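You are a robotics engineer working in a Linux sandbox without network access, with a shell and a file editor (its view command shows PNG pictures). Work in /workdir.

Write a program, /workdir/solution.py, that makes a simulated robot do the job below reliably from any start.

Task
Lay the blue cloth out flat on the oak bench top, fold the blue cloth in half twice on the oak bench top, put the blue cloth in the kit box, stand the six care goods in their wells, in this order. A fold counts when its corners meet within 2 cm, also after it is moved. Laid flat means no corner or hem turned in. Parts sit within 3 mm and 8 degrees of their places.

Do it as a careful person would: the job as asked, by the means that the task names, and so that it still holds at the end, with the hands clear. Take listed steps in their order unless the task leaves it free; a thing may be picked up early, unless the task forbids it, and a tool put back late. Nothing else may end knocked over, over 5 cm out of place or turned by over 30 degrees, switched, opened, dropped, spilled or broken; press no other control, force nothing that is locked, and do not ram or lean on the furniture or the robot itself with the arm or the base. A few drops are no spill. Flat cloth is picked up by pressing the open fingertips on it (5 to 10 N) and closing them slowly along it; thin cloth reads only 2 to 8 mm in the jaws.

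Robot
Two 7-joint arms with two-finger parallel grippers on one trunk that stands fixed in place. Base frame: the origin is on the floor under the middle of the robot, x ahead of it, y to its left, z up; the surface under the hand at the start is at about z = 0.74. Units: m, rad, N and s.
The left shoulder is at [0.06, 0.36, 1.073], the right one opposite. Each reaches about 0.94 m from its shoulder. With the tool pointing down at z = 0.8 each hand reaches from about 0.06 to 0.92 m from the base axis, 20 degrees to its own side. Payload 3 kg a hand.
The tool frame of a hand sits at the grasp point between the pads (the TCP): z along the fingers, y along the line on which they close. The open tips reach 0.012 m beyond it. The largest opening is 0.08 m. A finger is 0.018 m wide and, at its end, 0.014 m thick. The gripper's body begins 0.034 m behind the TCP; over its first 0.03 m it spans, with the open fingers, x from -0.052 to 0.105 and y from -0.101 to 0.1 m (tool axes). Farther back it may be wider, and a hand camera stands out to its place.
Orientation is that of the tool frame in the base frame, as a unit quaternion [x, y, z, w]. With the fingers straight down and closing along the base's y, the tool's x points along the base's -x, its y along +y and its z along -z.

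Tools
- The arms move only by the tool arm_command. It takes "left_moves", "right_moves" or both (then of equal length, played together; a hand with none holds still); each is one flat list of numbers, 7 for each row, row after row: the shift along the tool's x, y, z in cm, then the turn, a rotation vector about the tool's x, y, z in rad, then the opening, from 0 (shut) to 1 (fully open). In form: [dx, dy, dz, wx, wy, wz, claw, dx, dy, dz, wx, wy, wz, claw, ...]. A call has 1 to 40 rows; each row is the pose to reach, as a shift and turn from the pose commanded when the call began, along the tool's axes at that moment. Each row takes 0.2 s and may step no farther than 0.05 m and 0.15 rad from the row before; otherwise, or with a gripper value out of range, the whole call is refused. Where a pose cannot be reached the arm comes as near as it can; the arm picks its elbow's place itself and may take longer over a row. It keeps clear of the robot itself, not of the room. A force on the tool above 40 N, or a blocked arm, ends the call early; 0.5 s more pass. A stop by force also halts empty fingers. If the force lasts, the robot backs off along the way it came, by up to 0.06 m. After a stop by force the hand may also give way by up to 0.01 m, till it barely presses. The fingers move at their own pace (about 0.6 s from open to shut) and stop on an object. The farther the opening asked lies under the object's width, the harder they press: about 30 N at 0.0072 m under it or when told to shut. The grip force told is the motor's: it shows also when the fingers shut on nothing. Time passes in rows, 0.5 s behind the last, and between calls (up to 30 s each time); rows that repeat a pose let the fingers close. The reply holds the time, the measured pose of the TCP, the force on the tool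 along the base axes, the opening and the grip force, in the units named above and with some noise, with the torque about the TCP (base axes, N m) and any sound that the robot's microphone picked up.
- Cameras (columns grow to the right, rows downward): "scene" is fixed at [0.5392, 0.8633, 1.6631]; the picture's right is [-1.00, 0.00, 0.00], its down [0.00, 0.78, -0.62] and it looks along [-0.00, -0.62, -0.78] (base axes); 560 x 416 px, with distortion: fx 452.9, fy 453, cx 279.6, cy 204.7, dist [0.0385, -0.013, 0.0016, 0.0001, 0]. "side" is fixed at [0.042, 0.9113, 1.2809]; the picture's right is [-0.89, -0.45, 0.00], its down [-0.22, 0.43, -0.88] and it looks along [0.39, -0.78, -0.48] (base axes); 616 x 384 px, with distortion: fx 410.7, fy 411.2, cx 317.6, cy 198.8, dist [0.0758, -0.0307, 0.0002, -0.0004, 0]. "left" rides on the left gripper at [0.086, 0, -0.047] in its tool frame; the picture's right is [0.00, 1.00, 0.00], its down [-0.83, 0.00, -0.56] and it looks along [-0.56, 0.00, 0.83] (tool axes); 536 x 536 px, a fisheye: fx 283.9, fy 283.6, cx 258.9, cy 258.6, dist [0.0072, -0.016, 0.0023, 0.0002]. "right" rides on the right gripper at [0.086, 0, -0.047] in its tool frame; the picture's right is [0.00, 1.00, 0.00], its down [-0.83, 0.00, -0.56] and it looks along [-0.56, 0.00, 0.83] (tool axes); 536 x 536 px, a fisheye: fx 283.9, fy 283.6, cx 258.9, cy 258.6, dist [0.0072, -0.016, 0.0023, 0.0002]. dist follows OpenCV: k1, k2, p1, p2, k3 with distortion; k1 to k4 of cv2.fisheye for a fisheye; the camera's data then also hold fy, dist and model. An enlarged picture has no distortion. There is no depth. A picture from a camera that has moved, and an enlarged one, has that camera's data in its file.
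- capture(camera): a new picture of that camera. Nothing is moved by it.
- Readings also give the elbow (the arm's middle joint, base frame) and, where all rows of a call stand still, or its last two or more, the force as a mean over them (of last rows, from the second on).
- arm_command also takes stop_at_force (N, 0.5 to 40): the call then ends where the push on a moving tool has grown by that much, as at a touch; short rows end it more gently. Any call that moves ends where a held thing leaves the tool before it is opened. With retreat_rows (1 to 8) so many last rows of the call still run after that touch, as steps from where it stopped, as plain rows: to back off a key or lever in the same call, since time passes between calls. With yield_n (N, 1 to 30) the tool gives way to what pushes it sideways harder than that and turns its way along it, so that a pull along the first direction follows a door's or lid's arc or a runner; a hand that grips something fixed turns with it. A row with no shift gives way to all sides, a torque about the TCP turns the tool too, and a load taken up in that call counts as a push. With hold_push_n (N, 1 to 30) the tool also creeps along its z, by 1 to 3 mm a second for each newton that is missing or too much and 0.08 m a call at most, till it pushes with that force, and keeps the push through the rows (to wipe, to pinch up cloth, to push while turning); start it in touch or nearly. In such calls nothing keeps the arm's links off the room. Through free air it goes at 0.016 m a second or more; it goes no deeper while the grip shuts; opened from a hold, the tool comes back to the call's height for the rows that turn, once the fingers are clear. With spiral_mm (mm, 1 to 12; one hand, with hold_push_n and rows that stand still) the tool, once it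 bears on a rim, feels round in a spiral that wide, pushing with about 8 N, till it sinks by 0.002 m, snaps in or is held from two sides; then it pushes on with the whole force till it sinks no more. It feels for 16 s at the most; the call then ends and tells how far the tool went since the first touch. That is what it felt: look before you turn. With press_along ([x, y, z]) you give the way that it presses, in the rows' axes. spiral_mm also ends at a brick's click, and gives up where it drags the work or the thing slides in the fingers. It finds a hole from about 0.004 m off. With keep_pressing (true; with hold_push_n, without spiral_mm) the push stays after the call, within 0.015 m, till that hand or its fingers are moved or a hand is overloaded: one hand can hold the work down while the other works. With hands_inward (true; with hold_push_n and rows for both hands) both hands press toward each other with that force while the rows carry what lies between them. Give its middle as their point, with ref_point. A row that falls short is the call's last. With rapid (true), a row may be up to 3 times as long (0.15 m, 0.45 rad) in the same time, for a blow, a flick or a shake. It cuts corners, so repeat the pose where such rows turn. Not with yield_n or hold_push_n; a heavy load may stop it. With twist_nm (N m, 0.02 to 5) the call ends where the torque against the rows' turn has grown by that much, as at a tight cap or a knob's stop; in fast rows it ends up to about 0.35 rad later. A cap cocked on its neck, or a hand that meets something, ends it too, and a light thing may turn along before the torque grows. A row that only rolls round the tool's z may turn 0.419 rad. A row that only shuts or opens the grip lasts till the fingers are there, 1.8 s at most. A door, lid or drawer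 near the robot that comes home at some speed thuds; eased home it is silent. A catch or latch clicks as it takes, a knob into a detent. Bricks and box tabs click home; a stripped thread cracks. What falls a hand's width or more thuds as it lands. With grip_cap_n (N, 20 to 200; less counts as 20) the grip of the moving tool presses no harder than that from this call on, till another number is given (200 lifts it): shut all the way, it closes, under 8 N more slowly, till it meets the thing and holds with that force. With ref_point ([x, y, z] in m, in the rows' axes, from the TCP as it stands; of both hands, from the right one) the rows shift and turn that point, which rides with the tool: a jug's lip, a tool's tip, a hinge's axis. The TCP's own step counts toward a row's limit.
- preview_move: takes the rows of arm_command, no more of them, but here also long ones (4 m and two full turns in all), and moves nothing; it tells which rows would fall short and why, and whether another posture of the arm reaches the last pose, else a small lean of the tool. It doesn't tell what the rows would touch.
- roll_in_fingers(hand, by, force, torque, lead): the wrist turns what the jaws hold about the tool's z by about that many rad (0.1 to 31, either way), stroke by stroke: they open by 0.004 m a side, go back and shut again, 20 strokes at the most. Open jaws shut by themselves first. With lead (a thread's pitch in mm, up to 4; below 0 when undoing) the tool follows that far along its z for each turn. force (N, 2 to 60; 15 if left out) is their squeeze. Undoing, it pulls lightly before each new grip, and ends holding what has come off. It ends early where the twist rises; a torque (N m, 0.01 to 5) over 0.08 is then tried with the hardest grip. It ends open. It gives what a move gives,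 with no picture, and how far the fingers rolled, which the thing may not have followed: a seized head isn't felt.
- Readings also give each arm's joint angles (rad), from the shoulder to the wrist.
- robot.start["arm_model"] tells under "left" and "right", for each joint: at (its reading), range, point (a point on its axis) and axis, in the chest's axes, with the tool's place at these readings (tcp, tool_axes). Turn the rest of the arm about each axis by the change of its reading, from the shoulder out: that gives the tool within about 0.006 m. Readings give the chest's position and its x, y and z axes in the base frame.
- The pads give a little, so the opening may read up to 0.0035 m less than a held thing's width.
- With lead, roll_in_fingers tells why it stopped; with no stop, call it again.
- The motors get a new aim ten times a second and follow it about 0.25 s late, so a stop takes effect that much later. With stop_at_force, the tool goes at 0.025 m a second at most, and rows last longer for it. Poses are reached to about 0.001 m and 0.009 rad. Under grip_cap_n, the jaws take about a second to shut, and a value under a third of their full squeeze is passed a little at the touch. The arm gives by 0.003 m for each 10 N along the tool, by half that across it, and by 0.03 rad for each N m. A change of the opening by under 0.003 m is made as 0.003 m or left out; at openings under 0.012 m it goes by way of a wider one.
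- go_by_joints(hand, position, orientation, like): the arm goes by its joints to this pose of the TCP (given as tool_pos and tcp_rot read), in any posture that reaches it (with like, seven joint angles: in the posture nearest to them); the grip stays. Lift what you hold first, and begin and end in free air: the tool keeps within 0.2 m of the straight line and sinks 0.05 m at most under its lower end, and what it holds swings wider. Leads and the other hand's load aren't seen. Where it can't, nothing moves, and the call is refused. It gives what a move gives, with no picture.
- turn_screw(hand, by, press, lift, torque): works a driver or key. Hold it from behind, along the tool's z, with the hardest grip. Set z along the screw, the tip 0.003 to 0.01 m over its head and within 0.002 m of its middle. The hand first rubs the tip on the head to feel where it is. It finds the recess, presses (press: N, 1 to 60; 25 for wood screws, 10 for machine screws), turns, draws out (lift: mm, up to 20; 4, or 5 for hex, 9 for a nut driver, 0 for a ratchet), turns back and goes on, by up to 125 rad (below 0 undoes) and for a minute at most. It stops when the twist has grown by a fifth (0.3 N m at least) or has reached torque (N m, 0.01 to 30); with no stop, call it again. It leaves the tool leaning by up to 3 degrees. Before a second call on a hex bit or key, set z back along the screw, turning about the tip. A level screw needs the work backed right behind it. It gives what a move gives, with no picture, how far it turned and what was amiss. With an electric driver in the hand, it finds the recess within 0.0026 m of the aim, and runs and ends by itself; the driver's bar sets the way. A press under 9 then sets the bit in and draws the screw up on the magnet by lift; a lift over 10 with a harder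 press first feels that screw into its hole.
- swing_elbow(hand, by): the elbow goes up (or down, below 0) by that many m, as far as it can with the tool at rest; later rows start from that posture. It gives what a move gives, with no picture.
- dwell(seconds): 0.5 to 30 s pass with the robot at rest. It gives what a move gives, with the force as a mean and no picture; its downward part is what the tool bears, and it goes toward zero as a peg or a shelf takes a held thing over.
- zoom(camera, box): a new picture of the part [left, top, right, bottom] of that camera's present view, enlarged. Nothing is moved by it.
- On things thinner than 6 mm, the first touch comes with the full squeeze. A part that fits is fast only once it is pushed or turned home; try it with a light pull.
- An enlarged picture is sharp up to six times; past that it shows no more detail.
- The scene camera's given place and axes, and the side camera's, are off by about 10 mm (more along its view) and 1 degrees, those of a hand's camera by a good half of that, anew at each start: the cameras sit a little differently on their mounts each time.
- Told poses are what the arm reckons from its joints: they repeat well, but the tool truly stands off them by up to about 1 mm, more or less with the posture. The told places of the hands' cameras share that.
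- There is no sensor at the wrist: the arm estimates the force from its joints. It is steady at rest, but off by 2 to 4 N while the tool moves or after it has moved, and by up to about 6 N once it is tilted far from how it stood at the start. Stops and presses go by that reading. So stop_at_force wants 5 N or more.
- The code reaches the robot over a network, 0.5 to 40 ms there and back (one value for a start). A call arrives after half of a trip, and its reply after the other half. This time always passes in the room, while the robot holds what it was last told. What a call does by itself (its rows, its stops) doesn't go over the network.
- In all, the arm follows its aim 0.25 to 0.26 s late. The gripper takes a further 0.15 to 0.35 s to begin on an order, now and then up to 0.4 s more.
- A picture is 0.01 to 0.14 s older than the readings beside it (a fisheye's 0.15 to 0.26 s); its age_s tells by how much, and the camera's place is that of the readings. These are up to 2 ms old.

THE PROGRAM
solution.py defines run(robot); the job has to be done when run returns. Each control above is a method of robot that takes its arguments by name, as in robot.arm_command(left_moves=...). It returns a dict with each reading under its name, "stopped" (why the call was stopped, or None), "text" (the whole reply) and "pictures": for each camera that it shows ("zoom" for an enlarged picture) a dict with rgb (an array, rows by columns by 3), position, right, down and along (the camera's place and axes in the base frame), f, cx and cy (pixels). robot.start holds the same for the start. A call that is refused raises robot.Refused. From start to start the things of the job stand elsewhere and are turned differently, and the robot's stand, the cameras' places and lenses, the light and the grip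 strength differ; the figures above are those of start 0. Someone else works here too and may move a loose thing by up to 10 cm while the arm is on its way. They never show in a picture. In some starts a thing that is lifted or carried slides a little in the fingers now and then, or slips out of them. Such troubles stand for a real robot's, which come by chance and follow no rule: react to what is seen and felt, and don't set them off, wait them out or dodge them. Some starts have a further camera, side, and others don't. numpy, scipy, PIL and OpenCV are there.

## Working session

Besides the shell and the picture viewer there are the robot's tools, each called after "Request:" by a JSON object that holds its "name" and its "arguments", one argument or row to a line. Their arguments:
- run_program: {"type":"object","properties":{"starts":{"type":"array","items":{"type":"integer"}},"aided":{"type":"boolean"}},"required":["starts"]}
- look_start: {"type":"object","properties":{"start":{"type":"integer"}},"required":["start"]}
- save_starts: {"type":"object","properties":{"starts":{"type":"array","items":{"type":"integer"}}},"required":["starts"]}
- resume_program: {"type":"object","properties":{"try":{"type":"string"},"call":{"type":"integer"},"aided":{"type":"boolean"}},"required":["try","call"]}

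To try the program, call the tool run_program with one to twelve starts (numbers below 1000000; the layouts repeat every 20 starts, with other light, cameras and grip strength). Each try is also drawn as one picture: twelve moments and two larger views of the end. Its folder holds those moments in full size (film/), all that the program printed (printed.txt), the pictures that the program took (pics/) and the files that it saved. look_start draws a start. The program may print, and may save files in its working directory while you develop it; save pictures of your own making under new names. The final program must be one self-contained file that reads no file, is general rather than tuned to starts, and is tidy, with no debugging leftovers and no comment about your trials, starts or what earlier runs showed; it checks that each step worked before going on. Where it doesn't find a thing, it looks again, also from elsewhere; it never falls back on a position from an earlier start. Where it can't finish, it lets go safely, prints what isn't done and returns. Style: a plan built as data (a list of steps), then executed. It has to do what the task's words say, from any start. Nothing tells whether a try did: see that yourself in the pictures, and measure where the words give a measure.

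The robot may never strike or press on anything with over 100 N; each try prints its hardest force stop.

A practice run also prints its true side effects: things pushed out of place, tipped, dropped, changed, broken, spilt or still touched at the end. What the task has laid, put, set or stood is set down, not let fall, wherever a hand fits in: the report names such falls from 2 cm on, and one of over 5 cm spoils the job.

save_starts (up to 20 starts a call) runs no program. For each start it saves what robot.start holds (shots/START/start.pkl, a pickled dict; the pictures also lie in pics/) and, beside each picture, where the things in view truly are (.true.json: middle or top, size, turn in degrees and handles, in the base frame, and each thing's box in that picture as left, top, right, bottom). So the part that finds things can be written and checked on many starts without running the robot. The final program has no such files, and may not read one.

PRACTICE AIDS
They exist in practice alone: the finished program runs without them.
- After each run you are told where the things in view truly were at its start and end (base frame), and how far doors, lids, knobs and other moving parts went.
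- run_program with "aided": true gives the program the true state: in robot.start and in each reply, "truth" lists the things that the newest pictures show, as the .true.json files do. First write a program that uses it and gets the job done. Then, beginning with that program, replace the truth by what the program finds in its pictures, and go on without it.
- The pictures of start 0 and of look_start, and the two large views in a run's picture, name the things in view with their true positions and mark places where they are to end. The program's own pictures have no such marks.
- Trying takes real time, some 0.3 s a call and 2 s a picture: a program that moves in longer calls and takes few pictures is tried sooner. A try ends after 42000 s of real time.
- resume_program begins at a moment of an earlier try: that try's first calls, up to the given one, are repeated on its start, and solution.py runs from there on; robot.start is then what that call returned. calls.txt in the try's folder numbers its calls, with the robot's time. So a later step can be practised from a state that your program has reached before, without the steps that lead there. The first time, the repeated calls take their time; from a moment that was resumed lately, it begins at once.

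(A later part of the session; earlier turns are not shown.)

```bash
cd /workdir; ls; ls src dev runs; wc -l src/*.py dev/*.py; cat build.sh; cat src/a_core.py
```

```text
build.sh
cam.py
dev
kin.py
mounts6.pkl
off.py
pics
runs
sheet.py
shots
solution.py
src
start0
sumstarts.py
t1.py
t2.py
t3.py
t4.py
t5.py
v
dev:
e1.py
e2.py
e3.py
e4.py
e5.py
e6.py
hooks.py
lib.py

runs:
002_start0
003_start0
003_start1
003_start2
003_start3
004_start0
004_start1
004_start11
004_start2
004_start3
004_start4
004_start6
004_start7
004_start9
005_start0
005_start1
005_start2
005_start3
005_start4
005_start5
005_start6
005_start7
006_start0
006_start1
006_start11
006_start12
006_start15
006_start16
006_start17
006_start2
006_start3
006_start5
006_start7
006_start8

src:
a_core.py
b_bench.py
c_find.py
e_room.py
f_goods.py
  288 src/a_core.py
   63 src/b_bench.py
  119 src/c_find.py
  114 src/e_room.py
  151 src/f_goods.py
   19 dev/e1.py
   16 dev/e2.py
   64 dev/e3.py
   42 dev/e4.py
   18 dev/e5.py
   22 dev/e6.py
   39 dev/hooks.py
  120 dev/lib.py
 1075 total
#!/bin/sh
cd /workdir; cat src/[a-y]*.py dev/hooks.py dev/$1.py > solution.py; python3 -c "import solution"
"""Spread a cloth, fold it twice, put it in the kit box and stand six care goods in their wells."""
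from collections import namedtuple
from itertools import combinations, permutations, product

import cv2
import numpy as np
from scipy.optimize import least_squares
from scipy.spatial.transform import Rotation

HANDS = ("left", "right")
SHOULDER = {"left": np.array([0.06, 0.36, 1.073]), "right": np.array([0.06, -0.36, 1.073])}
SIDE = {"left": 1, "right": -1}
BENCH_Z = 0.74
TIP = 0.012                     # the fingertips reach this far beyond the TCP
FULL_GAP = 0.08
CLEAR_Z = 0.90                  # a TCP this high passes over everything on the bench
CAMERA_ON_TOOL = np.array([0.086, 0.0, -0.047])

# yaw: the way the hand's camera faces; lean: the way the fingers point (rad); gap: jaw opening
Pose = namedtuple("Pose", "x y z yaw lean_x lean_y gap", defaults=(0.0, 0.0, 0.0, FULL_GAP))


class Trouble(Exception):
    """A motion or a step did not come out as planned."""


# ---------------------------------------------------------------- geometry

def unit(angle):
    return np.array([np.cos(angle), np.sin(angle)])


def heading(v):
    return float(np.arctan2(v[1], v[0]))


def norm(v):
    return np.linalg.norm(v, axis=-1)


def wrap(angle, centre=0.0, period=2 * np.pi):
    return (angle - centre + period / 2) % period - period / 2 + centre


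def at_height(xy, z):
    xy = np.asarray(xy, float)
    return np.concatenate([xy, np.broadcast_to(z, xy.shape[:-1])[..., None]], -1)


def xy_of(pose):
    return np.array(pose[:2])


def shifted(pose, by, dz=0.0):
    return pose._replace(x=pose.x + by[0], y=pose.y + by[1], z=pose.z + dz)


def rotation_of(pose):
    return (Rotation.from_rotvec([pose.lean_y, -pose.lean_x, 0])
            * Rotation.from_euler("z", pose.yaw) * Rotation.from_quat([0, 1, 0, 0]))


def middle_yaw(hand, xy):
    """The yaw at which the last joint is in the middle of its range."""
    return heading(np.asarray(xy) - SHOULDER[hand][:2]) - SIDE[hand] * np.pi / 4


def wrist_span(hand, pose):
    """Distance from shoulder to wrist with the elbow up."""
    along = rotation_of(pose).apply([0, 0, 1])
    flange = np.array(pose[:3]) - 0.21 * along - SHOULDER[hand]
    outward = at_height(unit(heading(flange)), 0.0)
    outward -= along * (outward @ along)
    return norm(flange - 0.088 * outward / norm(outward))


def in_reach(hand, pose):
    return (0.225 < wrist_span(hand, pose) < 0.70
            and abs(pose.yaw - middle_yaw(hand, pose[:2])) < 2.65)


def pitched(xy, z, yaw, pitch, gap=FULL_GAP):
    """A pose whose fingers lean about the line on which they close; above 0 away from the camera."""
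    return Pose(*xy, z, yaw, *(pitch * unit(yaw)), gap)


def hand_points(pose):
    """Points over the underside of a hand: fingers, body and camera."""
    fingers = [(x, side * (pose.gap / 2 + t * thick), z) for x in (-0.009, 0.009) for side in (-1, 1)
               for t in (0, 0.5, 1) for z, thick in ((TIP, 0.014), (-0.008, 0.014), (-0.022, 0.026))]
    body = list(product(np.linspace(-0.033, 0.033, 5), np.linspace(-0.103, 0.103, 14), [-0.034]))
    stalks = list(product([-0.052, 0.066, 0.085, 0.105], [-0.025, 0, 0.025], [-0.034]))
    wrist = [(*(0.06 * unit(a)), -0.12) for a in np.arange(8) * np.pi / 4]
    return rotation_of(pose).apply(fingers + body + stalks + wrist) + pose[:3]


def clearance(pose, posts, walls):
    """The least room between a hand and the walls or upright posts (rows of x, y, radius, top)."""
    points = hand_points(pose)
    room = np.maximum(norm(points[:, None, :2] - posts[:, :2]) - posts[:, 2], points[:, 2:] - posts[:, 3])
    return min(room.min(initial=1.0), walls[0] - points[:, 0].max(), points[:, 1].min() - walls[1],
               points[:, 2].min(where=np.arange(len(points)) >= 36, initial=1.0) - BENCH_Z)


def view_pose(xy, yaw, height, lean=0.3):
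    """The pose that puts the hand's camera at this height over xy, looking nearly straight down."""
    pose = pitched((0, 0), 0, yaw, -lean)
    x, y, z = at_height(xy, BENCH_Z + height) - rotation_of(pose).apply(CAMERA_ON_TOOL)
    return pose._replace(x=x, y=y, z=z)


# ---------------------------------------------------------------- cameras

OAK = np.array([190.0, 155.0, 110.0])


def balanced(rgb):
    """The picture, smoothed a little and scaled so that the bench top has its usual colour."""
    image = cv2.GaussianBlur(np.asarray(rgb, np.float32), (0, 0), 0.7)
    r, g, b = np.moveaxis(image, -1, 0)
    oak = (r > 50) & (r > g) & (g > 1.08 * b) & (r > 1.25 * b)
    gain = OAK / np.median(image[oak], axis=0) if oak.sum() > 500 else 1.0
    return (image * gain).astype(np.float32)


def warmth(colour):
    """About 0.26 on oak, near 0 on grey things, below 0 on blue ones."""
    return (colour[..., 0] - colour[..., 2]) / (colour[..., 0] + colour[..., 2] + 10)


def largest_blob(mask):
    _, labels, stats, _ = cv2.connectedComponentsWithStats(mask.astype(np.uint8))
    return labels == 1 + np.argmax(stats[1:, cv2.CC_STAT_AREA]) if len(stats) > 1 else labels > 0


def outlines(mask, low, grain):
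    """The outer outlines of a plan's mask, as places, with their areas."""
    found = cv2.findContours(mask.astype(np.uint8), cv2.RETR_EXTERNAL, cv2.CHAIN_APPROX_NONE)[0]
    return [(c[:, 0, ::-1] * grain + low, cv2.contourArea(c) * grain ** 2) for c in found]


class View:
    """A picture of a hand's fisheye camera, with the means to go between pixels and places."""

    def __init__(self, picture, mount=np.zeros(6)):
        self.picture = picture
        self.colour = balanced(picture["rgb"])
        self.focal = np.array([picture["f"], picture.get("fy", picture["f"])])
        self.centre = np.array([picture["cx"], picture["cy"]])
        self.lens = np.r_[picture["dist"][::-1], 1.0]
        self.remount(mount)

    def remount(self, mount):
        """Corrects the told camera place by a shift and a turn, both in the camera's axes."""
        told = np.array([self.picture[k] for k in ("right", "down", "along")], float).T
        self.origin = np.array(self.picture["position"], float) + told @ mount[:3]
        self.axes = told @ Rotation.from_rotvec(mount[3:]).as_matrix()

    def pixels(self, points):
        d = (np.asarray(points, float) - self.origin) @ self.axes
        r = np.maximum(norm(d[..., :2]), 1e-9)
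        angle = np.minimum(np.arctan2(r, d[..., 2]), 1.5)
        bent = angle * np.polyval(self.lens, angle ** 2)
        return self.centre + self.focal * d[..., :2] * (bent / r)[..., None]

    def rays(self, pixels):
        d = (np.asarray(pixels, float) - self.centre) / self.focal
        bent = np.maximum(norm(d), 1e-9)
        angle = bent
        for _ in range(5):
            angle = bent / np.polyval(self.lens, angle ** 2)
        return at_height(d * (np.sin(angle) / bent)[..., None], np.cos(angle)) @ self.axes.T

    def places(self, pixels, z):
        """Where the rays of these pixels meet the level plane at height z."""
        rays = self.rays(pixels)
        return self.origin[:2] + rays[..., :2] * (z - self.origin[2]) / np.minimum(rays[..., 2:], -1e-3)

    def sample(self, image, points):
        """The values of an image-sized array at a two-dimensional array of points."""
        uv = self.pixels(points).astype(np.float32)
        return cv2.remap(image, uv[..., 0], uv[..., 1], cv2.INTER_LINEAR)

    def plan(self, low, high, z, grain):
        """The level plane at height z seen from above: cell [i, j] lies at low + grain * (i, j)."""
        grid = np.meshgrid(*(np.arange(a, b, grain) for a, b in zip(low, high)), indexing="ij")
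        return self.sample(self.colour, at_height(np.stack(grid, -1), z))


# ---------------------------------------------------------------- arms

class Arms:
    """Moves the hands through poses given in the base frame and keeps the latest readings."""

    def __init__(self, robot):
        self.robot = robot
        self.readings = dict(robot.start)
        self.asked_gap = {h: FULL_GAP if self.gap(h) > FULL_GAP / 2 else 0.0 for h in HANDS}
        self.mount = {h: np.zeros(6) for h in HANDS}
        self.walls = (np.inf, -np.inf)          # x of the wall ahead, y of the wall on the right

    def call(self, control, **arguments):
        try:
            reply = getattr(self.robot, control)(**arguments)
        except self.robot.Refused as refusal:
            raise Trouble(f"{control} was refused: {refusal}")
        self.readings.update(reply)
        return reply

    def gap(self, hand):
        return float(self.readings[hand + "_opening"])

    def force(self, hand):
        return np.array(self.readings[hand + "_force"], float)

    def pose(self, hand):
        position = self.readings[hand + "_tool_pos"]
        rotation = Rotation.from_quat(self.readings[hand + "_tcp_rot"])
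        along = rotation.apply([0, 0, 1])
        lean = unit(heading(along)) * np.arctan2(norm(along[:2]), -along[2])
        upright = Rotation.from_rotvec([-lean[1], lean[0], 0]) * rotation
        yaw = wrap(heading(upright.apply([-1, 0, 0])), middle_yaw(hand, position[:2]))
        return Pose(*position, yaw, *lean, self.asked_gap[hand])

    def look(self, hand):
        return View(self.call("capture", camera=hand)["pictures"][hand], self.mount[hand])

    def rows(self, hand, poses):
        now = self.pose(hand)
        back = rotation_of(now).inv()
        return [round(float(v), 5) for p in poses
                for v in (*back.apply(np.subtract(p[:3], now[:3])) * 100,
                          *(back * rotation_of(p)).as_rotvec(), np.clip(p.gap / FULL_GAP, 0, 1))]

    def move(self, ways, step=0.045, rest=0, **options):
        """Takes each hand through its list of poses, together. Returns why it stopped, or None."""
        last = {h: self.pose(h) for h in ways}
        paths = {h: [] for h in ways}
        for i in range(max(map(len, ways.values()))):
            goal = {h: way[min(i, len(way) - 1)] for h, way in ways.items()}
            change = {h: np.subtract(goal[h], last[h]) for h in ways}
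            count = int(np.ceil(max(max(norm(c[:3]) / step, norm(c[3:6]) / 0.13) for c in change.values())))
            if count == 0 and (i == 0 or any(c[6] for c in change.values())):
                count = 1
            for h in ways:
                paths[h] += [Pose(*(last[h] + change[h] * (k + 1) / count))._replace(gap=goal[h].gap)
                             for k in range(count)]
            last = goal
        paths = {h: path + path[-1:] * rest for h, path in paths.items()}
        for i in range(0, max(map(len, paths.values())), 40):
            part = {h: path[i:i + 40] for h, path in paths.items()}
            reply = self.call("arm_command", **{h + "_moves": self.rows(h, part[h]) for h in ways}, **options)
            self.asked_gap.update({h: part[h][-1].gap for h in ways})
            if reply["stopped"]:
                return reply["stopped"]
        return None

    def go(self, ways, **options):
        """Like move, but the hands have to arrive."""
        stopped = self.move(ways, **options)
        if stopped:
            raise Trouble(f"stopped on the way: {stopped}")
        for hand, way in ways.items():
            miss = np.subtract(self.pose(hand), way[-1])
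            if norm(miss[:3]) > 0.015 or norm(miss[3:6]) > 0.15:
                raise Trouble(f"the {hand} hand fell short")

    def route(self, hand, goal):
        """Up, off the walls, round the shoulder rather than past it, and down to the goal."""
        def inside(pose):
            return pose._replace(x=min(pose.x, self.walls[0] - 0.14), y=max(pose.y, self.walls[1] + 0.14))

        start, end = (p._replace(z=max(p.z, CLEAR_Z)) for p in (self.pose(hand), goal))
        half = Pose(*np.add(inside(start), inside(end)) / 2)._replace(gap=goal.gap)
        out = [xy_of(p) - SHOULDER[hand][:2] for p in (half, start, end)]
        detour = max(0.0, min(0.36, (norm(out[1]) + norm(out[2])) / 2) - norm(out[0]))
        return [start, inside(start), shifted(half, unit(heading(out[0])) * detour), inside(end), end, goal]

    def travel(self, goals, **options):
        self.go({h: self.route(h, goal) for h, goal in goals.items()}, **options)

    def set_gap(self, hands, gap, **options):
        self.move({h: [self.pose(h)._replace(gap=gap)] for h in hands}, **options)


def parked(hand):
    return Pose(0.42, 0.40 * SIDE[hand], 1.05)
```

```bash
cd /workdir; cat src/b_bench.py src/c_find.py
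```

```text
# ---------------------------------------------------------------- the bench, and the cameras' mounts

OUTWARD = np.array([[-1.0, 0.0], [1.0, 0.0], [0.0, -1.0], [0.0, 1.0]])     # near, far, right, left edge


def rough_edges(views):
    """How far the oak top extends along each outward direction."""
    extents = []
    for view in views:
        rows, columns = np.nonzero(largest_blob(warmth(view.colour) > 0.16))
        if len(rows) > 2000:
            places = view.places(np.c_[columns, rows], BENCH_Z)
            places = places[norm(places - view.origin[:2]) < 0.7]
            extents.append(np.percentile(places @ OUTWARD.T, 99.9, axis=0))
    if len(extents) < 4:
        raise Trouble("the bench top is not in view")
    return np.sort(extents, axis=0)[-2]


def edge_pixels(view, edges, k):
    """Pixels that lie on one edge of the bench top."""
    out, along = OUTWARD[k], OUTWARD[3 if k < 2 else 1]
    low, high = (-edges[2], edges[3]) if k < 2 else (-edges[0], edges[1])
    across = edges[k] + np.arange(-0.04, 0.04, 0.0005)
    points = np.arange(low + 0.02, high - 0.02, 0.005)[:, None, None] * along + across[:, None] * out
    strip = view.sample(view.colour, at_height(points, BENCH_Z))
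    drop = -cv2.Sobel(cv2.GaussianBlur(strip[..., 0] - strip[..., 2], (0, 0), 2), -1, 1, 0)
    at = 20 + np.argmax(drop[:, 20:-20], axis=1)
    line = np.arange(len(at))
    pixels = view.pixels(at_height(points[line, at], BENCH_Z))
    near = norm(points[line, at] - view.origin[:2]) < 2.2 * (view.origin[2] - BENCH_Z)
    good = ((warmth(strip[line, at - 16]) > 0.18) & (warmth(strip[line, at + 16]) < 0.12)
            & (norm(pixels - view.centre) < 0.53 * len(view.colour)) & near
            & (pixels.min(1) > 8) & (pixels.max(1) < len(view.colour) - 8)
            & (view.origin[:2] @ out < edges[k] - 0.02))
    return pixels[good]


def calibrate(views):
    """The error of each hand camera's mount, and the bench's edges, from views at several yaws."""
    edges = rough_edges([v for hand in HANDS for v in views[hand]])
    seen = [(view, k, edge_pixels(view, edges, k)) for hand in HANDS for view in views[hand] for k in range(4)]

    def misses(x):
        for hand, mount in zip(HANDS, x[:12].reshape(2, 6)):
            for view in views[hand]:
                view.remount(mount)
        outward = OUTWARD @ np.array([unit(x[16]), unit(x[16] + np.pi / 2)])
        off = [x[:12] / 0.01]
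        for view, k, pixels in seen:
            normal = at_height(outward[k] * (view.origin[2] - BENCH_Z), x[12 + k] - view.origin[:2] @ outward[k])
            off.append(view.rays(pixels) @ normal * view.focal[0] / norm(normal))
        return np.concatenate(off)

    x = start = np.r_[np.zeros(12), edges, 0.0]
    for tolerance in (6.0, 1.5, 0.5):
        x = least_squares(misses, x, bounds=(start - 0.05, start + 0.05), loss="cauchy", f_scale=tolerance,
                          x_scale=0.01).x
    if np.median(np.abs(misses(x))) > 1.0:
        raise Trouble("the bench's edges do not agree between the views")
    return dict(zip(HANDS, x[:12].reshape(2, 6))), x[12:16] * [-1, 1, -1, 1]


# ---------------------------------------------------------------- finding the wells and the goods

INSERT_Z = 0.7635
WELL_FLOOR_Z = 0.744
WELL_PLAY = 0.0015              # a well is this much wider than its good

# hue in degrees; band: how far up the body has that hue; crown: width of the top face
Good = namedtuple("Good", "name hue saturation band width height crown")
GOODS = [
    Good("pink polish jar", 338, 0.22, 0.042, 0.038, 0.042, 0.038),
    Good("green silk reel", 138, 0.30, 0.042, 0.025, 0.046, 0.025),
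    Good("purple pearl vial", 282, 0.28, 0.038, 0.016, 0.050, 0.016),
    Good("yellow wax stick", 49, 0.62, 0.042, 0.020, 0.056, 0.020),
    Good("red dusting brush", 6, 0.55, 0.030, 0.014, 0.057, 0.014),
    Good("teal wash bottle", 178, 0.30, 0.054, 0.031, 0.070, 0.020),
]


def find_wells(view, low, high, grain=0.0004):
    """The empty wells in a part of the bench, narrowest first, as rows of x, y and width."""
    plan = view.plan(low, high, INSERT_Z, grain)
    grey = plan.mean(-1)
    size = int(0.044 / grain) | 1
    rim = cv2.blur(cv2.morphologyEx(grey, cv2.MORPH_CLOSE, np.ones((size, size))), (15, 15))
    dark = (grey < 0.76 * rim).astype(np.uint8)
    _, labels, stats, centres = cv2.connectedComponentsWithStats(dark)
    wells = []
    for (_, _, w, h, area), centre in zip(stats[1:], centres[1:]):
        width = 2 * grain * np.sqrt(area / np.pi)
        if 0.011 < width < 0.048 and 0.62 < area / max(w, h) ** 2 < 0.86:
            xy = low + grain * centre[::-1]
            xy, width, cream = fit_well(view, xy, width)
            if cream:
                wells.append([*xy, width])
    return np.array(sorted(wells, key=lambda well: well[2])).reshape(-1, 3)


def fit_well(view, xy, width):
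    """Fits a circle to where a well's dark meets the cream insert."""
    spokes = unit(np.linspace(0, 2 * np.pi, 48, endpoint=False)).T
    radii = width / 2 + np.arange(-0.003, 0.004, 0.0001)
    fan = view.sample(view.colour, at_height(xy + spokes[:, None] * radii[:, None], INSERT_Z))
    rise = cv2.Sobel(cv2.blur(fan.mean(-1), (7, 1)), -1, 1, 0)
    rim = xy + spokes * radii[np.argmax(rise, axis=1), None]
    fit = least_squares(lambda c: norm(rim - c[:2]) - c[2], [*xy, width / 2], loss="cauchy", f_scale=0.0003).x
    around = fan[:, -1]
    cream = (np.abs(warmth(around) - 0.08) < 0.08) & (around[:, 1] > 0.91 * around[:, 0]) & (around[:, 1] > 55)
    round_ = np.median(np.abs(norm(rim - fit[:2]) - fit[2])) < 0.0008
    return fit[:2], 2 * fit[2], round_ and cream.mean() > 0.75


def refine_mount(views, sightings, mount):
    """Improves a camera's mount until the six wells fall on the same places in all its views."""
    pixels = [view.pixels(at_height(wells[:, :2], INSERT_Z)) for view, wells in zip(views, sightings)]

    def places(trial):
        for view in views:
            view.remount(trial)
        return np.array([view.places(uv, INSERT_Z) for view, uv in zip(views, pixels)])

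    def misses(trial):
        found = places(trial)
        height = np.mean([view.origin[2] for view in views]) - INSERT_Z
        return np.r_[(found - found.mean(0)).ravel() / (0.001 * height), (trial - mount) / 0.003]

    better = least_squares(misses, mount, loss="soft_l1", x_scale=0.003).x
    return better, places(better).mean(0)


def hue_mask(view, good):
    hue, saturation, value = np.moveaxis(cv2.cvtColor(view.colour, cv2.COLOR_RGB2HSV), -1, 0)
    spread = 7 if 30 < good.hue < 60 else 14 if good.hue < 30 else 19
    return (np.abs(wrap(hue - good.hue, 0, 360)) < spread) & (saturation > good.saturation) & (value > 30)


def sightings_of(view, good):
    """Patches of a good's hue and about its size: the pixel at the middle of each, and how well it fits."""
    mask = cv2.morphologyEx(hue_mask(view, good).astype(np.uint8), cv2.MORPH_CLOSE, np.ones((3, 3)))
    _, _, stats, centres = cv2.connectedComponentsWithStats(mask)
    found = []
    for area, pixel in zip(stats[1:, cv2.CC_STAT_AREA], centres[1:]):
        ray = view.rays(pixel)
        if area >= 10 and ray[2] < -0.3:
            distance = (BENCH_Z + good.band / 2 - view.origin[2]) / ray[2]
            shown = good.width * good.band * norm(ray[:2]) - np.pi / 4 * ray[2] * (
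                good.width ** 2 - (good.crown ** 2 if good.band < good.height else 0))
            ratio = area * (distance / view.focal[0]) ** 2 / max(shown, 1e-4)
            if 0.2 < ratio < 2.0:
                found.append((pixel, min(ratio, 1 / ratio)))
    return found


def find_good(views, good, edges, bystanders):
    """Where most views see this good on the bench, or None."""
    votes = np.array([[*view.places(pixel, BENCH_Z + good.band / 2), fit]
                      for view in views for pixel, fit in sightings_of(view, good)]).reshape(-1, 3)
    votes = votes[(votes[:, :2] > edges[[0, 2]]).all(1) & (votes[:, :2] < edges[[1, 3]]).all(1)]
    votes = votes[norm(votes[:, None, :2] - bystanders[:, :2]).min(1, initial=1.0) > 0.05]
    if not len(votes):
        return None
    weights = votes[:, 2] * (norm(votes[:, None, :2] - votes[:, :2]) < 0.02)
    return np.average(votes[:, :2], axis=0, weights=weights[np.argmax(weights.sum(1))])


def fit_crown(view, good, xy, span=0.008, grain=0.00025):
    """The middle of a standing good's top face near xy, and how clearly its rim shows."""
    half = span + good.crown / 2 + 0.002
    plan = np.log(view.plan(xy - half, xy + half, BENCH_Z + good.height, grain) + 10)
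    plan = np.dstack([plan.mean(-1), 2 * (plan - plan.mean(-1, keepdims=True))])
    slope = [cv2.GaussianBlur(cv2.Sobel(plan, -1, *d), (0, 0), 1.5) / (8000 * grain) for d in ((0, 1), (1, 0))]
    cells = int(2 * span / grain)
    score = np.zeros((cells, cells), np.float32)
    for u in unit(np.linspace(0, 2 * np.pi, 60, endpoint=False)).T:
        i, j = np.round((half - span + u * good.crown / 2) / grain).astype(int)
        score += np.sqrt(norm((u[0] * slope[0] + u[1] * slope[1])[i:i + cells, j:j + cells])) / 60
    best = np.unravel_index(np.argmax(score), score.shape)
    return xy - span + grain * np.array(best), float(score[best])
```

```bash
cd /workdir; cat src/e_room.py src/f_goods.py dev/hooks.py dev/e6.py off.py
```

```text
# ---------------------------------------------------------------- what is where

CLOTH_SIDE = 0.29
BAY_FROM_WELLS = 0.145          # from the middle of the wells to the middle of the cloth's compartment
BAY_SIDE = 0.182
BOX_TOP_Z = 0.766


class Room:
    """The bench, the box, the goods and the bystanders, as last seen."""

    def __init__(self, arms):
        self.arms = arms
        self.edges = None           # near x, far x, right y, left y
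        self.wells = {}             # good -> place of its well
        self.bay = None             # middle of the cloth's compartment
        self.goods = {}             # good -> place
        self.bystanders = np.zeros((0, 4))
        self.work = None            # middle of the square on which the cloth is worked

    def survey(self):
        """Looks over the bench with both hands, and calibrates their cameras on its edges."""
        arms = self.arms
        views = {h: [arms.look(h)] for h in HANDS}
        for x, y, yaw, height in ((0.54, 0.30, 0.0, 0.42), (0.62, 0.24, np.pi / 2, 0.29), (0.53, 0.26, np.pi, 0.39)):
            arms.travel({h: view_pose((x, y * SIDE[h]), -SIDE[h] * yaw, height) for h in HANDS}, rest=1)
            for h in HANDS:
                views[h].append(arms.look(h))
        arms.mount, self.edges = calibrate(views)
        arms.walls = (self.edges[1] + 0.005, self.edges[2] - 0.005)
        views = views["left"] + views["right"]
        low, high = self.edges[[0, 2]], self.edges[[1, 3]]
        wells = max((find_wells(view, low, high, 0.001) for view in views[4:]), key=len)
        if len(wells) < 4:
            raise Trouble("the wells are not in view")
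        self.measure_box(np.median(wells[:, :2], axis=0))
        self.bystanders = self.find_bystanders(views)
        self.look_for_goods(views)
        left_of_box = self.bay[1] + BAY_SIDE / 2 + 0.235
        self.work = np.array([max(self.edges[0] + 0.04, 0.385) + CLOTH_SIDE / 2, max(left_of_box, 0.10)])

    def measure_box(self, around):
        """Looks at the wells from three sides, which also refines the right camera's mount."""
        arms, views, sightings = self.arms, [], []
        for yaw in (np.pi, np.pi / 2, 0.0, -np.pi / 4, np.pi / 4):
            arms.travel({"left": parked("left"), "right": pitched(around - 0.02 * unit(yaw), 0.91, yaw, 0)}, rest=1)
            view = arms.look("right")
            wells = find_wells(view, around - 0.22, around + 0.22)
            if len(wells) == len(GOODS):
                around = wells[:, :2].mean(0)
                views.append(view)
                sightings.append(wells)
            if len(views) == 3:
                break
        else:
            raise Trouble("the six wells were not seen from three sides")
        arms.mount["right"], places = refine_mount(views, sightings, arms.mount["right"])
        self.wells = dict(zip(sorted(GOODS, key=lambda good: good.width), places))
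        across = np.linalg.svd(places - places.mean(0))[2][1]
        bays = places.mean(0) + BAY_FROM_WELLS * np.array([across, -across])
        colours = sum(warmth(view.sample(view.colour, at_height(bays[None], BENCH_Z))[0]) for view in views)
        self.bay = bays[np.argmin(colours)]

    def find_bystanders(self, views, grain=0.005):
        """Posts round whatever else hides the oak from every view and is wider than a good."""
        low, high = self.edges[[0, 2]] + 0.02, self.edges[[1, 3]] - 0.02
        plans = np.array([view.plan(low, high, BENCH_Z, grain) for view in views])
        hidden = ~((warmth(plans) > 0.12) & (warmth(plans) < 0.42)).any(0)
        blue = (warmth(plans) < -0.12) & (plans[..., 1] > plans[..., 0])
        hidden &= ~cv2.dilate((hidden & (blue.sum(0) > 1)).astype(np.uint8), np.ones((9, 9))).astype(bool)
        hidden = cv2.morphologyEx(hidden.astype(np.uint8), cv2.MORPH_OPEN, np.ones((9, 9)))
        rims = [rim[::2] for rim, _ in outlines(hidden, low, grain)
                if norm(rim.mean(0) - self.wells_middle()) > 0.12]
        return np.array([[*xy, 0.006, BENCH_Z + 0.10] for rim in rims for xy in rim]).reshape(-1, 4)

    def wells_middle(self):
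        return np.mean(list(self.wells.values()), axis=0)

    def look_for_goods(self, views, goods=GOODS):
        """Updates the places of the goods that these views show; returns those that they don't."""
        found = {good: find_good(views, good, self.edges, self.bystanders) for good in goods}
        self.goods.update({good: xy for good, xy in found.items() if xy is not None})
        return [good for good, xy in found.items() if xy is None]

    def overview(self, goods):
        """Looks from high up, and from elsewhere too, until all these goods have been seen."""
        near, (_, y) = self.edges[0], self.wells_middle()
        for xy, yaw in (((near + 0.22, y + 0.05), 0.0), ((near + 0.2, y + 0.25), 0.0),
                        ((near + 0.3, y - 0.05), np.pi), ((near + 0.15, y + 0.1), np.pi / 2)):
            self.arms.travel({"right": view_pose(xy, yaw, 0.37, 0.4)})
            goods = self.look_for_goods([self.arms.look("right")], goods)
            if not goods:
                break
        return goods

    def posts(self, but=None):
        """Everything that stands on the bench, as upright posts."""
        rows = [[*xy, good.width / 2, BENCH_Z + good.height + 0.004 * self.is_seated(good)]
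                for good, xy in self.goods.items() if good != but]
        along = (self.wells_middle() - self.bay) / BAY_FROM_WELLS
        frame = np.array([along, [-along[1], along[0]]])
        box = [(u, v) for u in np.arange(-0.09, 0.201, 0.01) for v in np.arange(-0.09, 0.091, 0.01)
               if u > 0.085 or max(abs(u), abs(v)) > 0.085]
        rows += [[*xy, 0.006, BOX_TOP_Z] for xy in self.bay + np.array(box) @ frame]
        return np.concatenate([rows, self.bystanders])

    def is_seated(self, good):
        return good in self.goods and norm(self.goods[good] - self.wells[good]) < 0.004

    def clearance(self, pose, but=None):
        posts = self.posts(but)
        return clearance(pose, posts[norm(posts[:, :2] - xy_of(pose)) < 0.16], self.arms.walls)


# ---------------------------------------------------------------- handling the goods

GRIP_HEIGHT = 0.041             # of the TCP above a good's foot: the hand's body then clears the tallest good
HOVER_Z = 0.86


class Goods:
    """Picks the care goods up with the right hand and stands them down again."""

    def __init__(self, arms, room):
        self.arms, self.room = arms, room
        self.pitch = 0.0            # of the fingers against the good that they hold

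    def best_pose(self, good, xy, foot_z, pitches):
        """The roomiest and most upright pose round a good that stands at xy, and its room."""
        middle, gap = middle_yaw("right", xy), good.width + 0.016
        posts = self.room.posts(but=good)
        posts = posts[norm(posts[:, :2] - xy) < 0.16]
        options = []
        for yaw, pitch in product(middle + np.arange(-2.5, 2.51, 0.2), pitches):
            pose = pitched(xy, foot_z + GRIP_HEIGHT, yaw, pitch, gap)
            if all(in_reach("right", pose._replace(z=z)) for z in (pose.z, HOVER_Z, CLEAR_Z)):
                free = clearance(pose, posts, self.arms.walls)
                options.append((min(free, 0.012) - 0.012 * abs(pitch) - 0.001 * abs(yaw - middle + 0.6), pose, free))
        if not options:
            raise Trouble(f"no pose reaches the {good.name}")
        return max(options)[1:]

    def sight_pose(self, pose):
        """A hovering pose, as the given one is turned, with the camera as nearly over it as can be."""
        hover = pose._replace(z=HOVER_Z + 0.02)
        offset = rotation_of(hover).apply(CAMERA_ON_TOOL)[:2]
        for share in (1.0, 0.7, 0.4):
            moved = shifted(hover, -share * offset)
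            if in_reach("right", moved) and clearance(moved, self.room.bystanders, self.arms.walls) > 0.015:
                return moved
        return hover

    def aim_at(self, good):
        """Finds the good again from close by; returns the pose in which to grip it."""
        arms, room = self.arms, self.room
        for _ in range(4):
            pose, free = self.best_pose(good, room.goods[good], BENCH_Z, (0, -0.1, -0.2, -0.32, -0.45, 0.15, 0.3, 0.45))
            arms.travel({"right": pose._replace(z=CLEAR_Z)}, rest=1)
            view = arms.look("right")
            if room.look_for_goods([view], [good]) and room.overview([good]):
                raise Trouble(f"the {good.name} is not to be seen")
            if norm(room.goods[good] - xy_of(pose)) > 0.015:
                continue
            aslant, _ = fit_crown(view, good, room.goods[good], span=0.012)
            arms.go({"right": [self.sight_pose(pose._replace(x=aslant[0], y=aslant[1]))]}, rest=1)
            xy, _ = fit_crown(arms.look("right"), good, aslant, span=0.006)
            log('aim',good.name,'aslant',(aslant-xy)*1000,'hue',(room.goods[good]-xy)*1000,'true',(np.array(_TR[good.name]['centre'][:2])-xy)*1000 if good.name in _TR else '',pose,'free',free)
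            room.goods[good] = xy
            if norm(xy - aslant) < 0.004:
                if free < 0.001:
                    raise Trouble(f"there is no room round the {good.name}")
                return pose._replace(x=xy[0], y=xy[1])
        raise Trouble(f"the {good.name} does not seem to stand upright")

    def pick(self, good):
        arms = self.arms
        pose = self.aim_at(good)
        arms.go({"right": [pose._replace(z=BENCH_Z + good.height + TIP + 0.012)]})
        arms.go({"right": [pose]}, step=0.012, rest=1)
        arms.go({"right": [pose]})
        arms.set_gap(["right"], 0.0)
        self.check_hold(good)
        self.pitch = float(unit(pose.yaw) @ pose[4:6])
        arms.go({"right": [arms.pose("right")._replace(z=CLEAR_Z)]}, step=0.03)
        self.check_hold(good)

    def check_hold(self, good):
        if not -0.006 < self.arms.gap("right") - good.width < 0.004:
            raise Trouble(f"the {good.name} is not in the fingers")

    def lower(self, pose, from_z):
        """Lowers what is held towards the pose until it touches; returns how high above it that was."""
        arms = self.arms
        arms.go({"right": [pose._replace(z=from_z)]}, rest=1)
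        arms.go({"right": [pose._replace(z=from_z)]})
        arms.move({"right": [pose._replace(z=pose.z - 0.002)]}, step=0.0025, rest=1, stop_at_force=6)
        return arms.pose("right").z - pose.z

    def release(self, good):
        arms = self.arms
        arms.set_gap(["right"], good.width + 0.009)
        arms.go({"right": [arms.pose("right")._replace(z=CLEAR_Z)]}, step=0.03)

    def free_spot(self, good):
        """A place on the bench, away from the cloth's square, where the good is easy to take again."""
        room = self.room
        spots = np.array(list(product(np.arange(room.edges[0] + 0.04, room.edges[1] - 0.12, 0.01),
                                      np.arange(room.edges[2] + 0.13, room.bay[1] + 0.02, 0.01))))
        reach = norm(spots - SHOULDER["right"][:2])
        spots = spots[(reach > 0.36) & (reach < 0.74) & (norm(spots - room.bay) > 0.15)]
        posts = room.posts(but=good)
        free = (norm(spots[:, None] - posts[:, :2]) - posts[:, 2] + 0.04 * (posts[:, 3] <= BOX_TOP_Z)).min(1)
        return spots[np.argmax(np.minimum(free, 0.10) + 0.1 * np.minimum(norm(spots - room.bay), 0.22)
                               - 0.02 * norm(spots - room.wells[good]))]

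    def set_aside(self, good):
        """Stands the held good on a free spot of the bench."""
        xy = self.free_spot(good)
        pose = self.best_pose(good, xy, BENCH_Z, [self.pitch])[0]._replace(gap=0.0)
        self.arms.travel({"right": pose._replace(z=CLEAR_Z)})
        self.check_hold(good)
        self.lower(pose, pose.z + 0.015)
        self.room.goods[good] = xy
        self.release(good)

    def aim_at_well(self, good):
        """Finds the good's well again from close by; returns the pose that seats the good, and its room."""
        arms, room = self.arms, self.room
        for _ in range(3):
            pose, free = self.best_pose(good, room.wells[good], WELL_FLOOR_Z, [self.pitch])
            pose = pose._replace(gap=0.0)
            arms.travel({"right": self.sight_pose(pose)._replace(z=CLEAR_Z)}, rest=1)
            self.check_hold(good)
            wells = find_wells(arms.look("right"), room.wells[good] - 0.13, room.wells[good] + 0.13)
            wells = wells[np.abs(wells[:, 2] - good.width - WELL_PLAY) < 0.0016]
            if len(wells):
                moved = min(wells[:, :2] - room.wells[good], key=norm)
                log('well',good.name,moved*1000,wells[:,2]*1000,pose,'free',free)
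                room.wells[good] = room.wells[good] + moved
                if norm(moved) < 0.01:
                    return shifted(pose, moved), free
        raise Trouble(f"the well of the {good.name} is not to be seen")

    def seat(self, good):
        """Stands the held good in its well. If it won't go in, it is set aside for a new grip."""
        arms = self.arms
        pose, free = self.aim_at_well(good)
        if free > 0.002:
            arms.go({"right": [pose._replace(z=CLEAR_Z)]})
            arms.look("right")
            short = self.lower(pose, pose.z + INSERT_Z - WELL_FLOOR_Z + 0.010)
            if short > 0.008:
                down = rotation_of(arms.pose("right")).inv().apply([0, 0, -1])
                arms.move({"right": [arms.pose("right")]}, rest=1, hold_push_n=10, spiral_mm=4,
                          press_along=[float(v) for v in down])
                short = arms.pose("right").z - pose.z
            log('seat',good.name,'short',short*1000,'off',(xy_of(arms.pose('right'))-xy_of(pose))*1000)
            if short < 0.008:
                self.room.goods[good] = self.room.wells[good]
                self.release(good)
                return True
        self.set_aside(good)
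        return False


# ================= development hooks
import time as _time, pickle as _pickle
_T0=_time.time(); _N=[0,0]; _ARMS=[None]; TAG=['']
def log(*a):
    with open('log.txt','a') as f, np.printoptions(precision=4,suppress=True,linewidth=200): print(*a,file=f)
def truth(name):
    for t in _ARMS[0].readings.get('truth') or []:
        if t['name']==name: return t
_TR={}
_call=Arms.call
def _logged(self,control,**kw):
    _ARMS[0]=self
    try: r=_call(self,control,**kw)
    except Trouble as e:
        log('REFUSED',control,e); raise
    _N[0]+=1
    for t in r.get('truth') or []: _TR[t['name']]=t
    if control in('capture','zoom'):
        _N[1]+=1; cam=kw['camera']; c=truth('blue cloth')
        _pickle.dump({'pic':r['pictures'][cam if control=='capture' else 'zoom'],'cloth':c,'mount':self.mount.get(cam),'truth':r.get('truth'),'st':{k:v for k,v in self.readings.items() if k not in('pictures','text','truth')}},open(f'snap{_N[1]:03d}_{TAG[0]}_{cam}.pkl','wb'))
        log(f'#{_N[0]} snap{_N[1]} {cam} {TAG[0]}',(c.get('own_corners'),c.get('lies_open'),c.get('top_z')) if c else '')
    else:
        hs=[h for h in HANDS if h+'_moves' in kw or kw.get('hand')==h]
        n=max([len(kw.get(h+'_moves',[]))//7 for h in HANDS])
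        msg=f"#{_N[0]} {control if control!='arm_command' else ''} n={n} {({k:v for k,v in kw.items() if 'moves' not in k}) or ''} real={_time.time()-_T0:.0f} clk={r.get('clock')}"
        if control=='preview_move': msg+=' '+r['text']
        else:
            for h in hs: msg+=f" {h[0].upper()}={np.round(self.pose(h)[:6],4).tolist()} F={r.get(h+'_force')} o={r.get(h+'_opening')} g={r.get(h+'_gripper_force')}"
            if r.get('stopped'): msg+=' STOP '+str(r['stopped'])[:200]
            if 'spiral_mm' in kw: msg+=' TEXT '+r['text'][:400]
        log(msg)
    return r
Arms.call=_logged
_STARTS={(0.6581,0.2306):0,(0.4804,0.0669):1,(0.483,0.0473):2,(0.5956,0.2632):3,(0.676,0.1743):4,(0.5148,0.1834):5,(0.4802,0.0689):6,(0.5914,0.1984):7,(0.4807,0.2654):8,(0.5423,0.1109):9,(0.6035,0.1539):10,(0.6719,0.0375):11,(0.5235,0.2892):12,(0.5981,0.2269):13,(0.5152,0.0684):14,(0.603,0.1384):15,(0.4085,-0.0387):16,(0.4698,0.2728):17,(0.6165,0.19):18,(0.4077,0.0501):19}
def start_id(robot):
    p=np.array(robot.start['left_tool_pos'][:2]); return min(_STARTS.items(),key=lambda kv:np.linalg.norm(p-kv[0]))[1]
def thing(robot,name):
    return [t for t in robot.start['truth'] if t['name']==name][0]
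def run(robot):
    a=Arms(robot); room=Room(a); G=Goods(a,room)
    try:
        TAG[0]='survey'; room.survey()
        log('edges',room.edges,'bay',room.bay,'work',room.work,'byst',len(room.bystanders),room.bystanders.min(0,initial=9),room.bystanders.max(0,initial=-9),a.mount)
        for g in GOODS:
            log(g.name,room.goods.get(g))
        for g in GOODS:
            if room.goods[g][1]>room.work[1]-.26:
                TAG[0]='aside'; G.pick(g); G.set_aside(g)
    except Trouble as e: log('TROUBLE',e)
    for g in GOODS:
        for k in range(2):
            try:
                TAG[0]=g.name.split()[0]
                log('missing',room.overview([x for x in GOODS if not room.is_seated(x)]))
                G.pick(g)
                if G.seat(g): break
            except Trouble as e:
                log('TROUBLE',e); a.look('right'); a.set_gap(['right'],.05); a.move({'right':[a.pose('right')._replace(z=CLEAR_Z)]})
    TAG[0]='end'; room.overview([])
    for g in GOODS: t=_TR[g.name]; log('END',g.name,t['centre'],t.get('tilt'),room.wells[g])
import pickle,glob,sys,numpy as np,cv2,types
from PIL import Image
np.set_printoptions(precision=2,suppress=True,linewidth=200)
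S=types.ModuleType('S'); exec(compile(''.join(open(f).read() for f in sorted(glob.glob('src/*.py'))),'src','exec'),S.__dict__)
def load(f): return pickle.load(open(f,'rb'))
def snaps(run,pat): return [load(f) for f in sorted(glob.glob(f'{run}/snap*{pat}*.pkl'))]
def runs(n): return sorted(glob.glob(f'runs/{n:03d}_start*'),key=lambda r:int(r.split('start')[1]))
def true(sid): 
    return {t['name']:t for t in __import__('json').load(open(glob.glob(f'shots/{sid%20}/pics/*scene.true.json')[0]))['things']}
def grid(ims,cols,out='v/s.png'):
    h=max(i.shape[0] for i in ims);w=max(i.shape[1] for i in ims); W=np.zeros((-(-len(ims)//cols)*h,cols*w,3),np.uint8)
    for k,i in enumerate(ims):
        i=np.clip(i,0,255).astype(np.uint8)
        if i.ndim==2: i=np.dstack([i]*3)
        W[k//cols*h:k//cols*h+i.shape[0],k%cols*w:k%cols*w+i.shape[1]]=i
    Image.fromarray(W).save(out)
```

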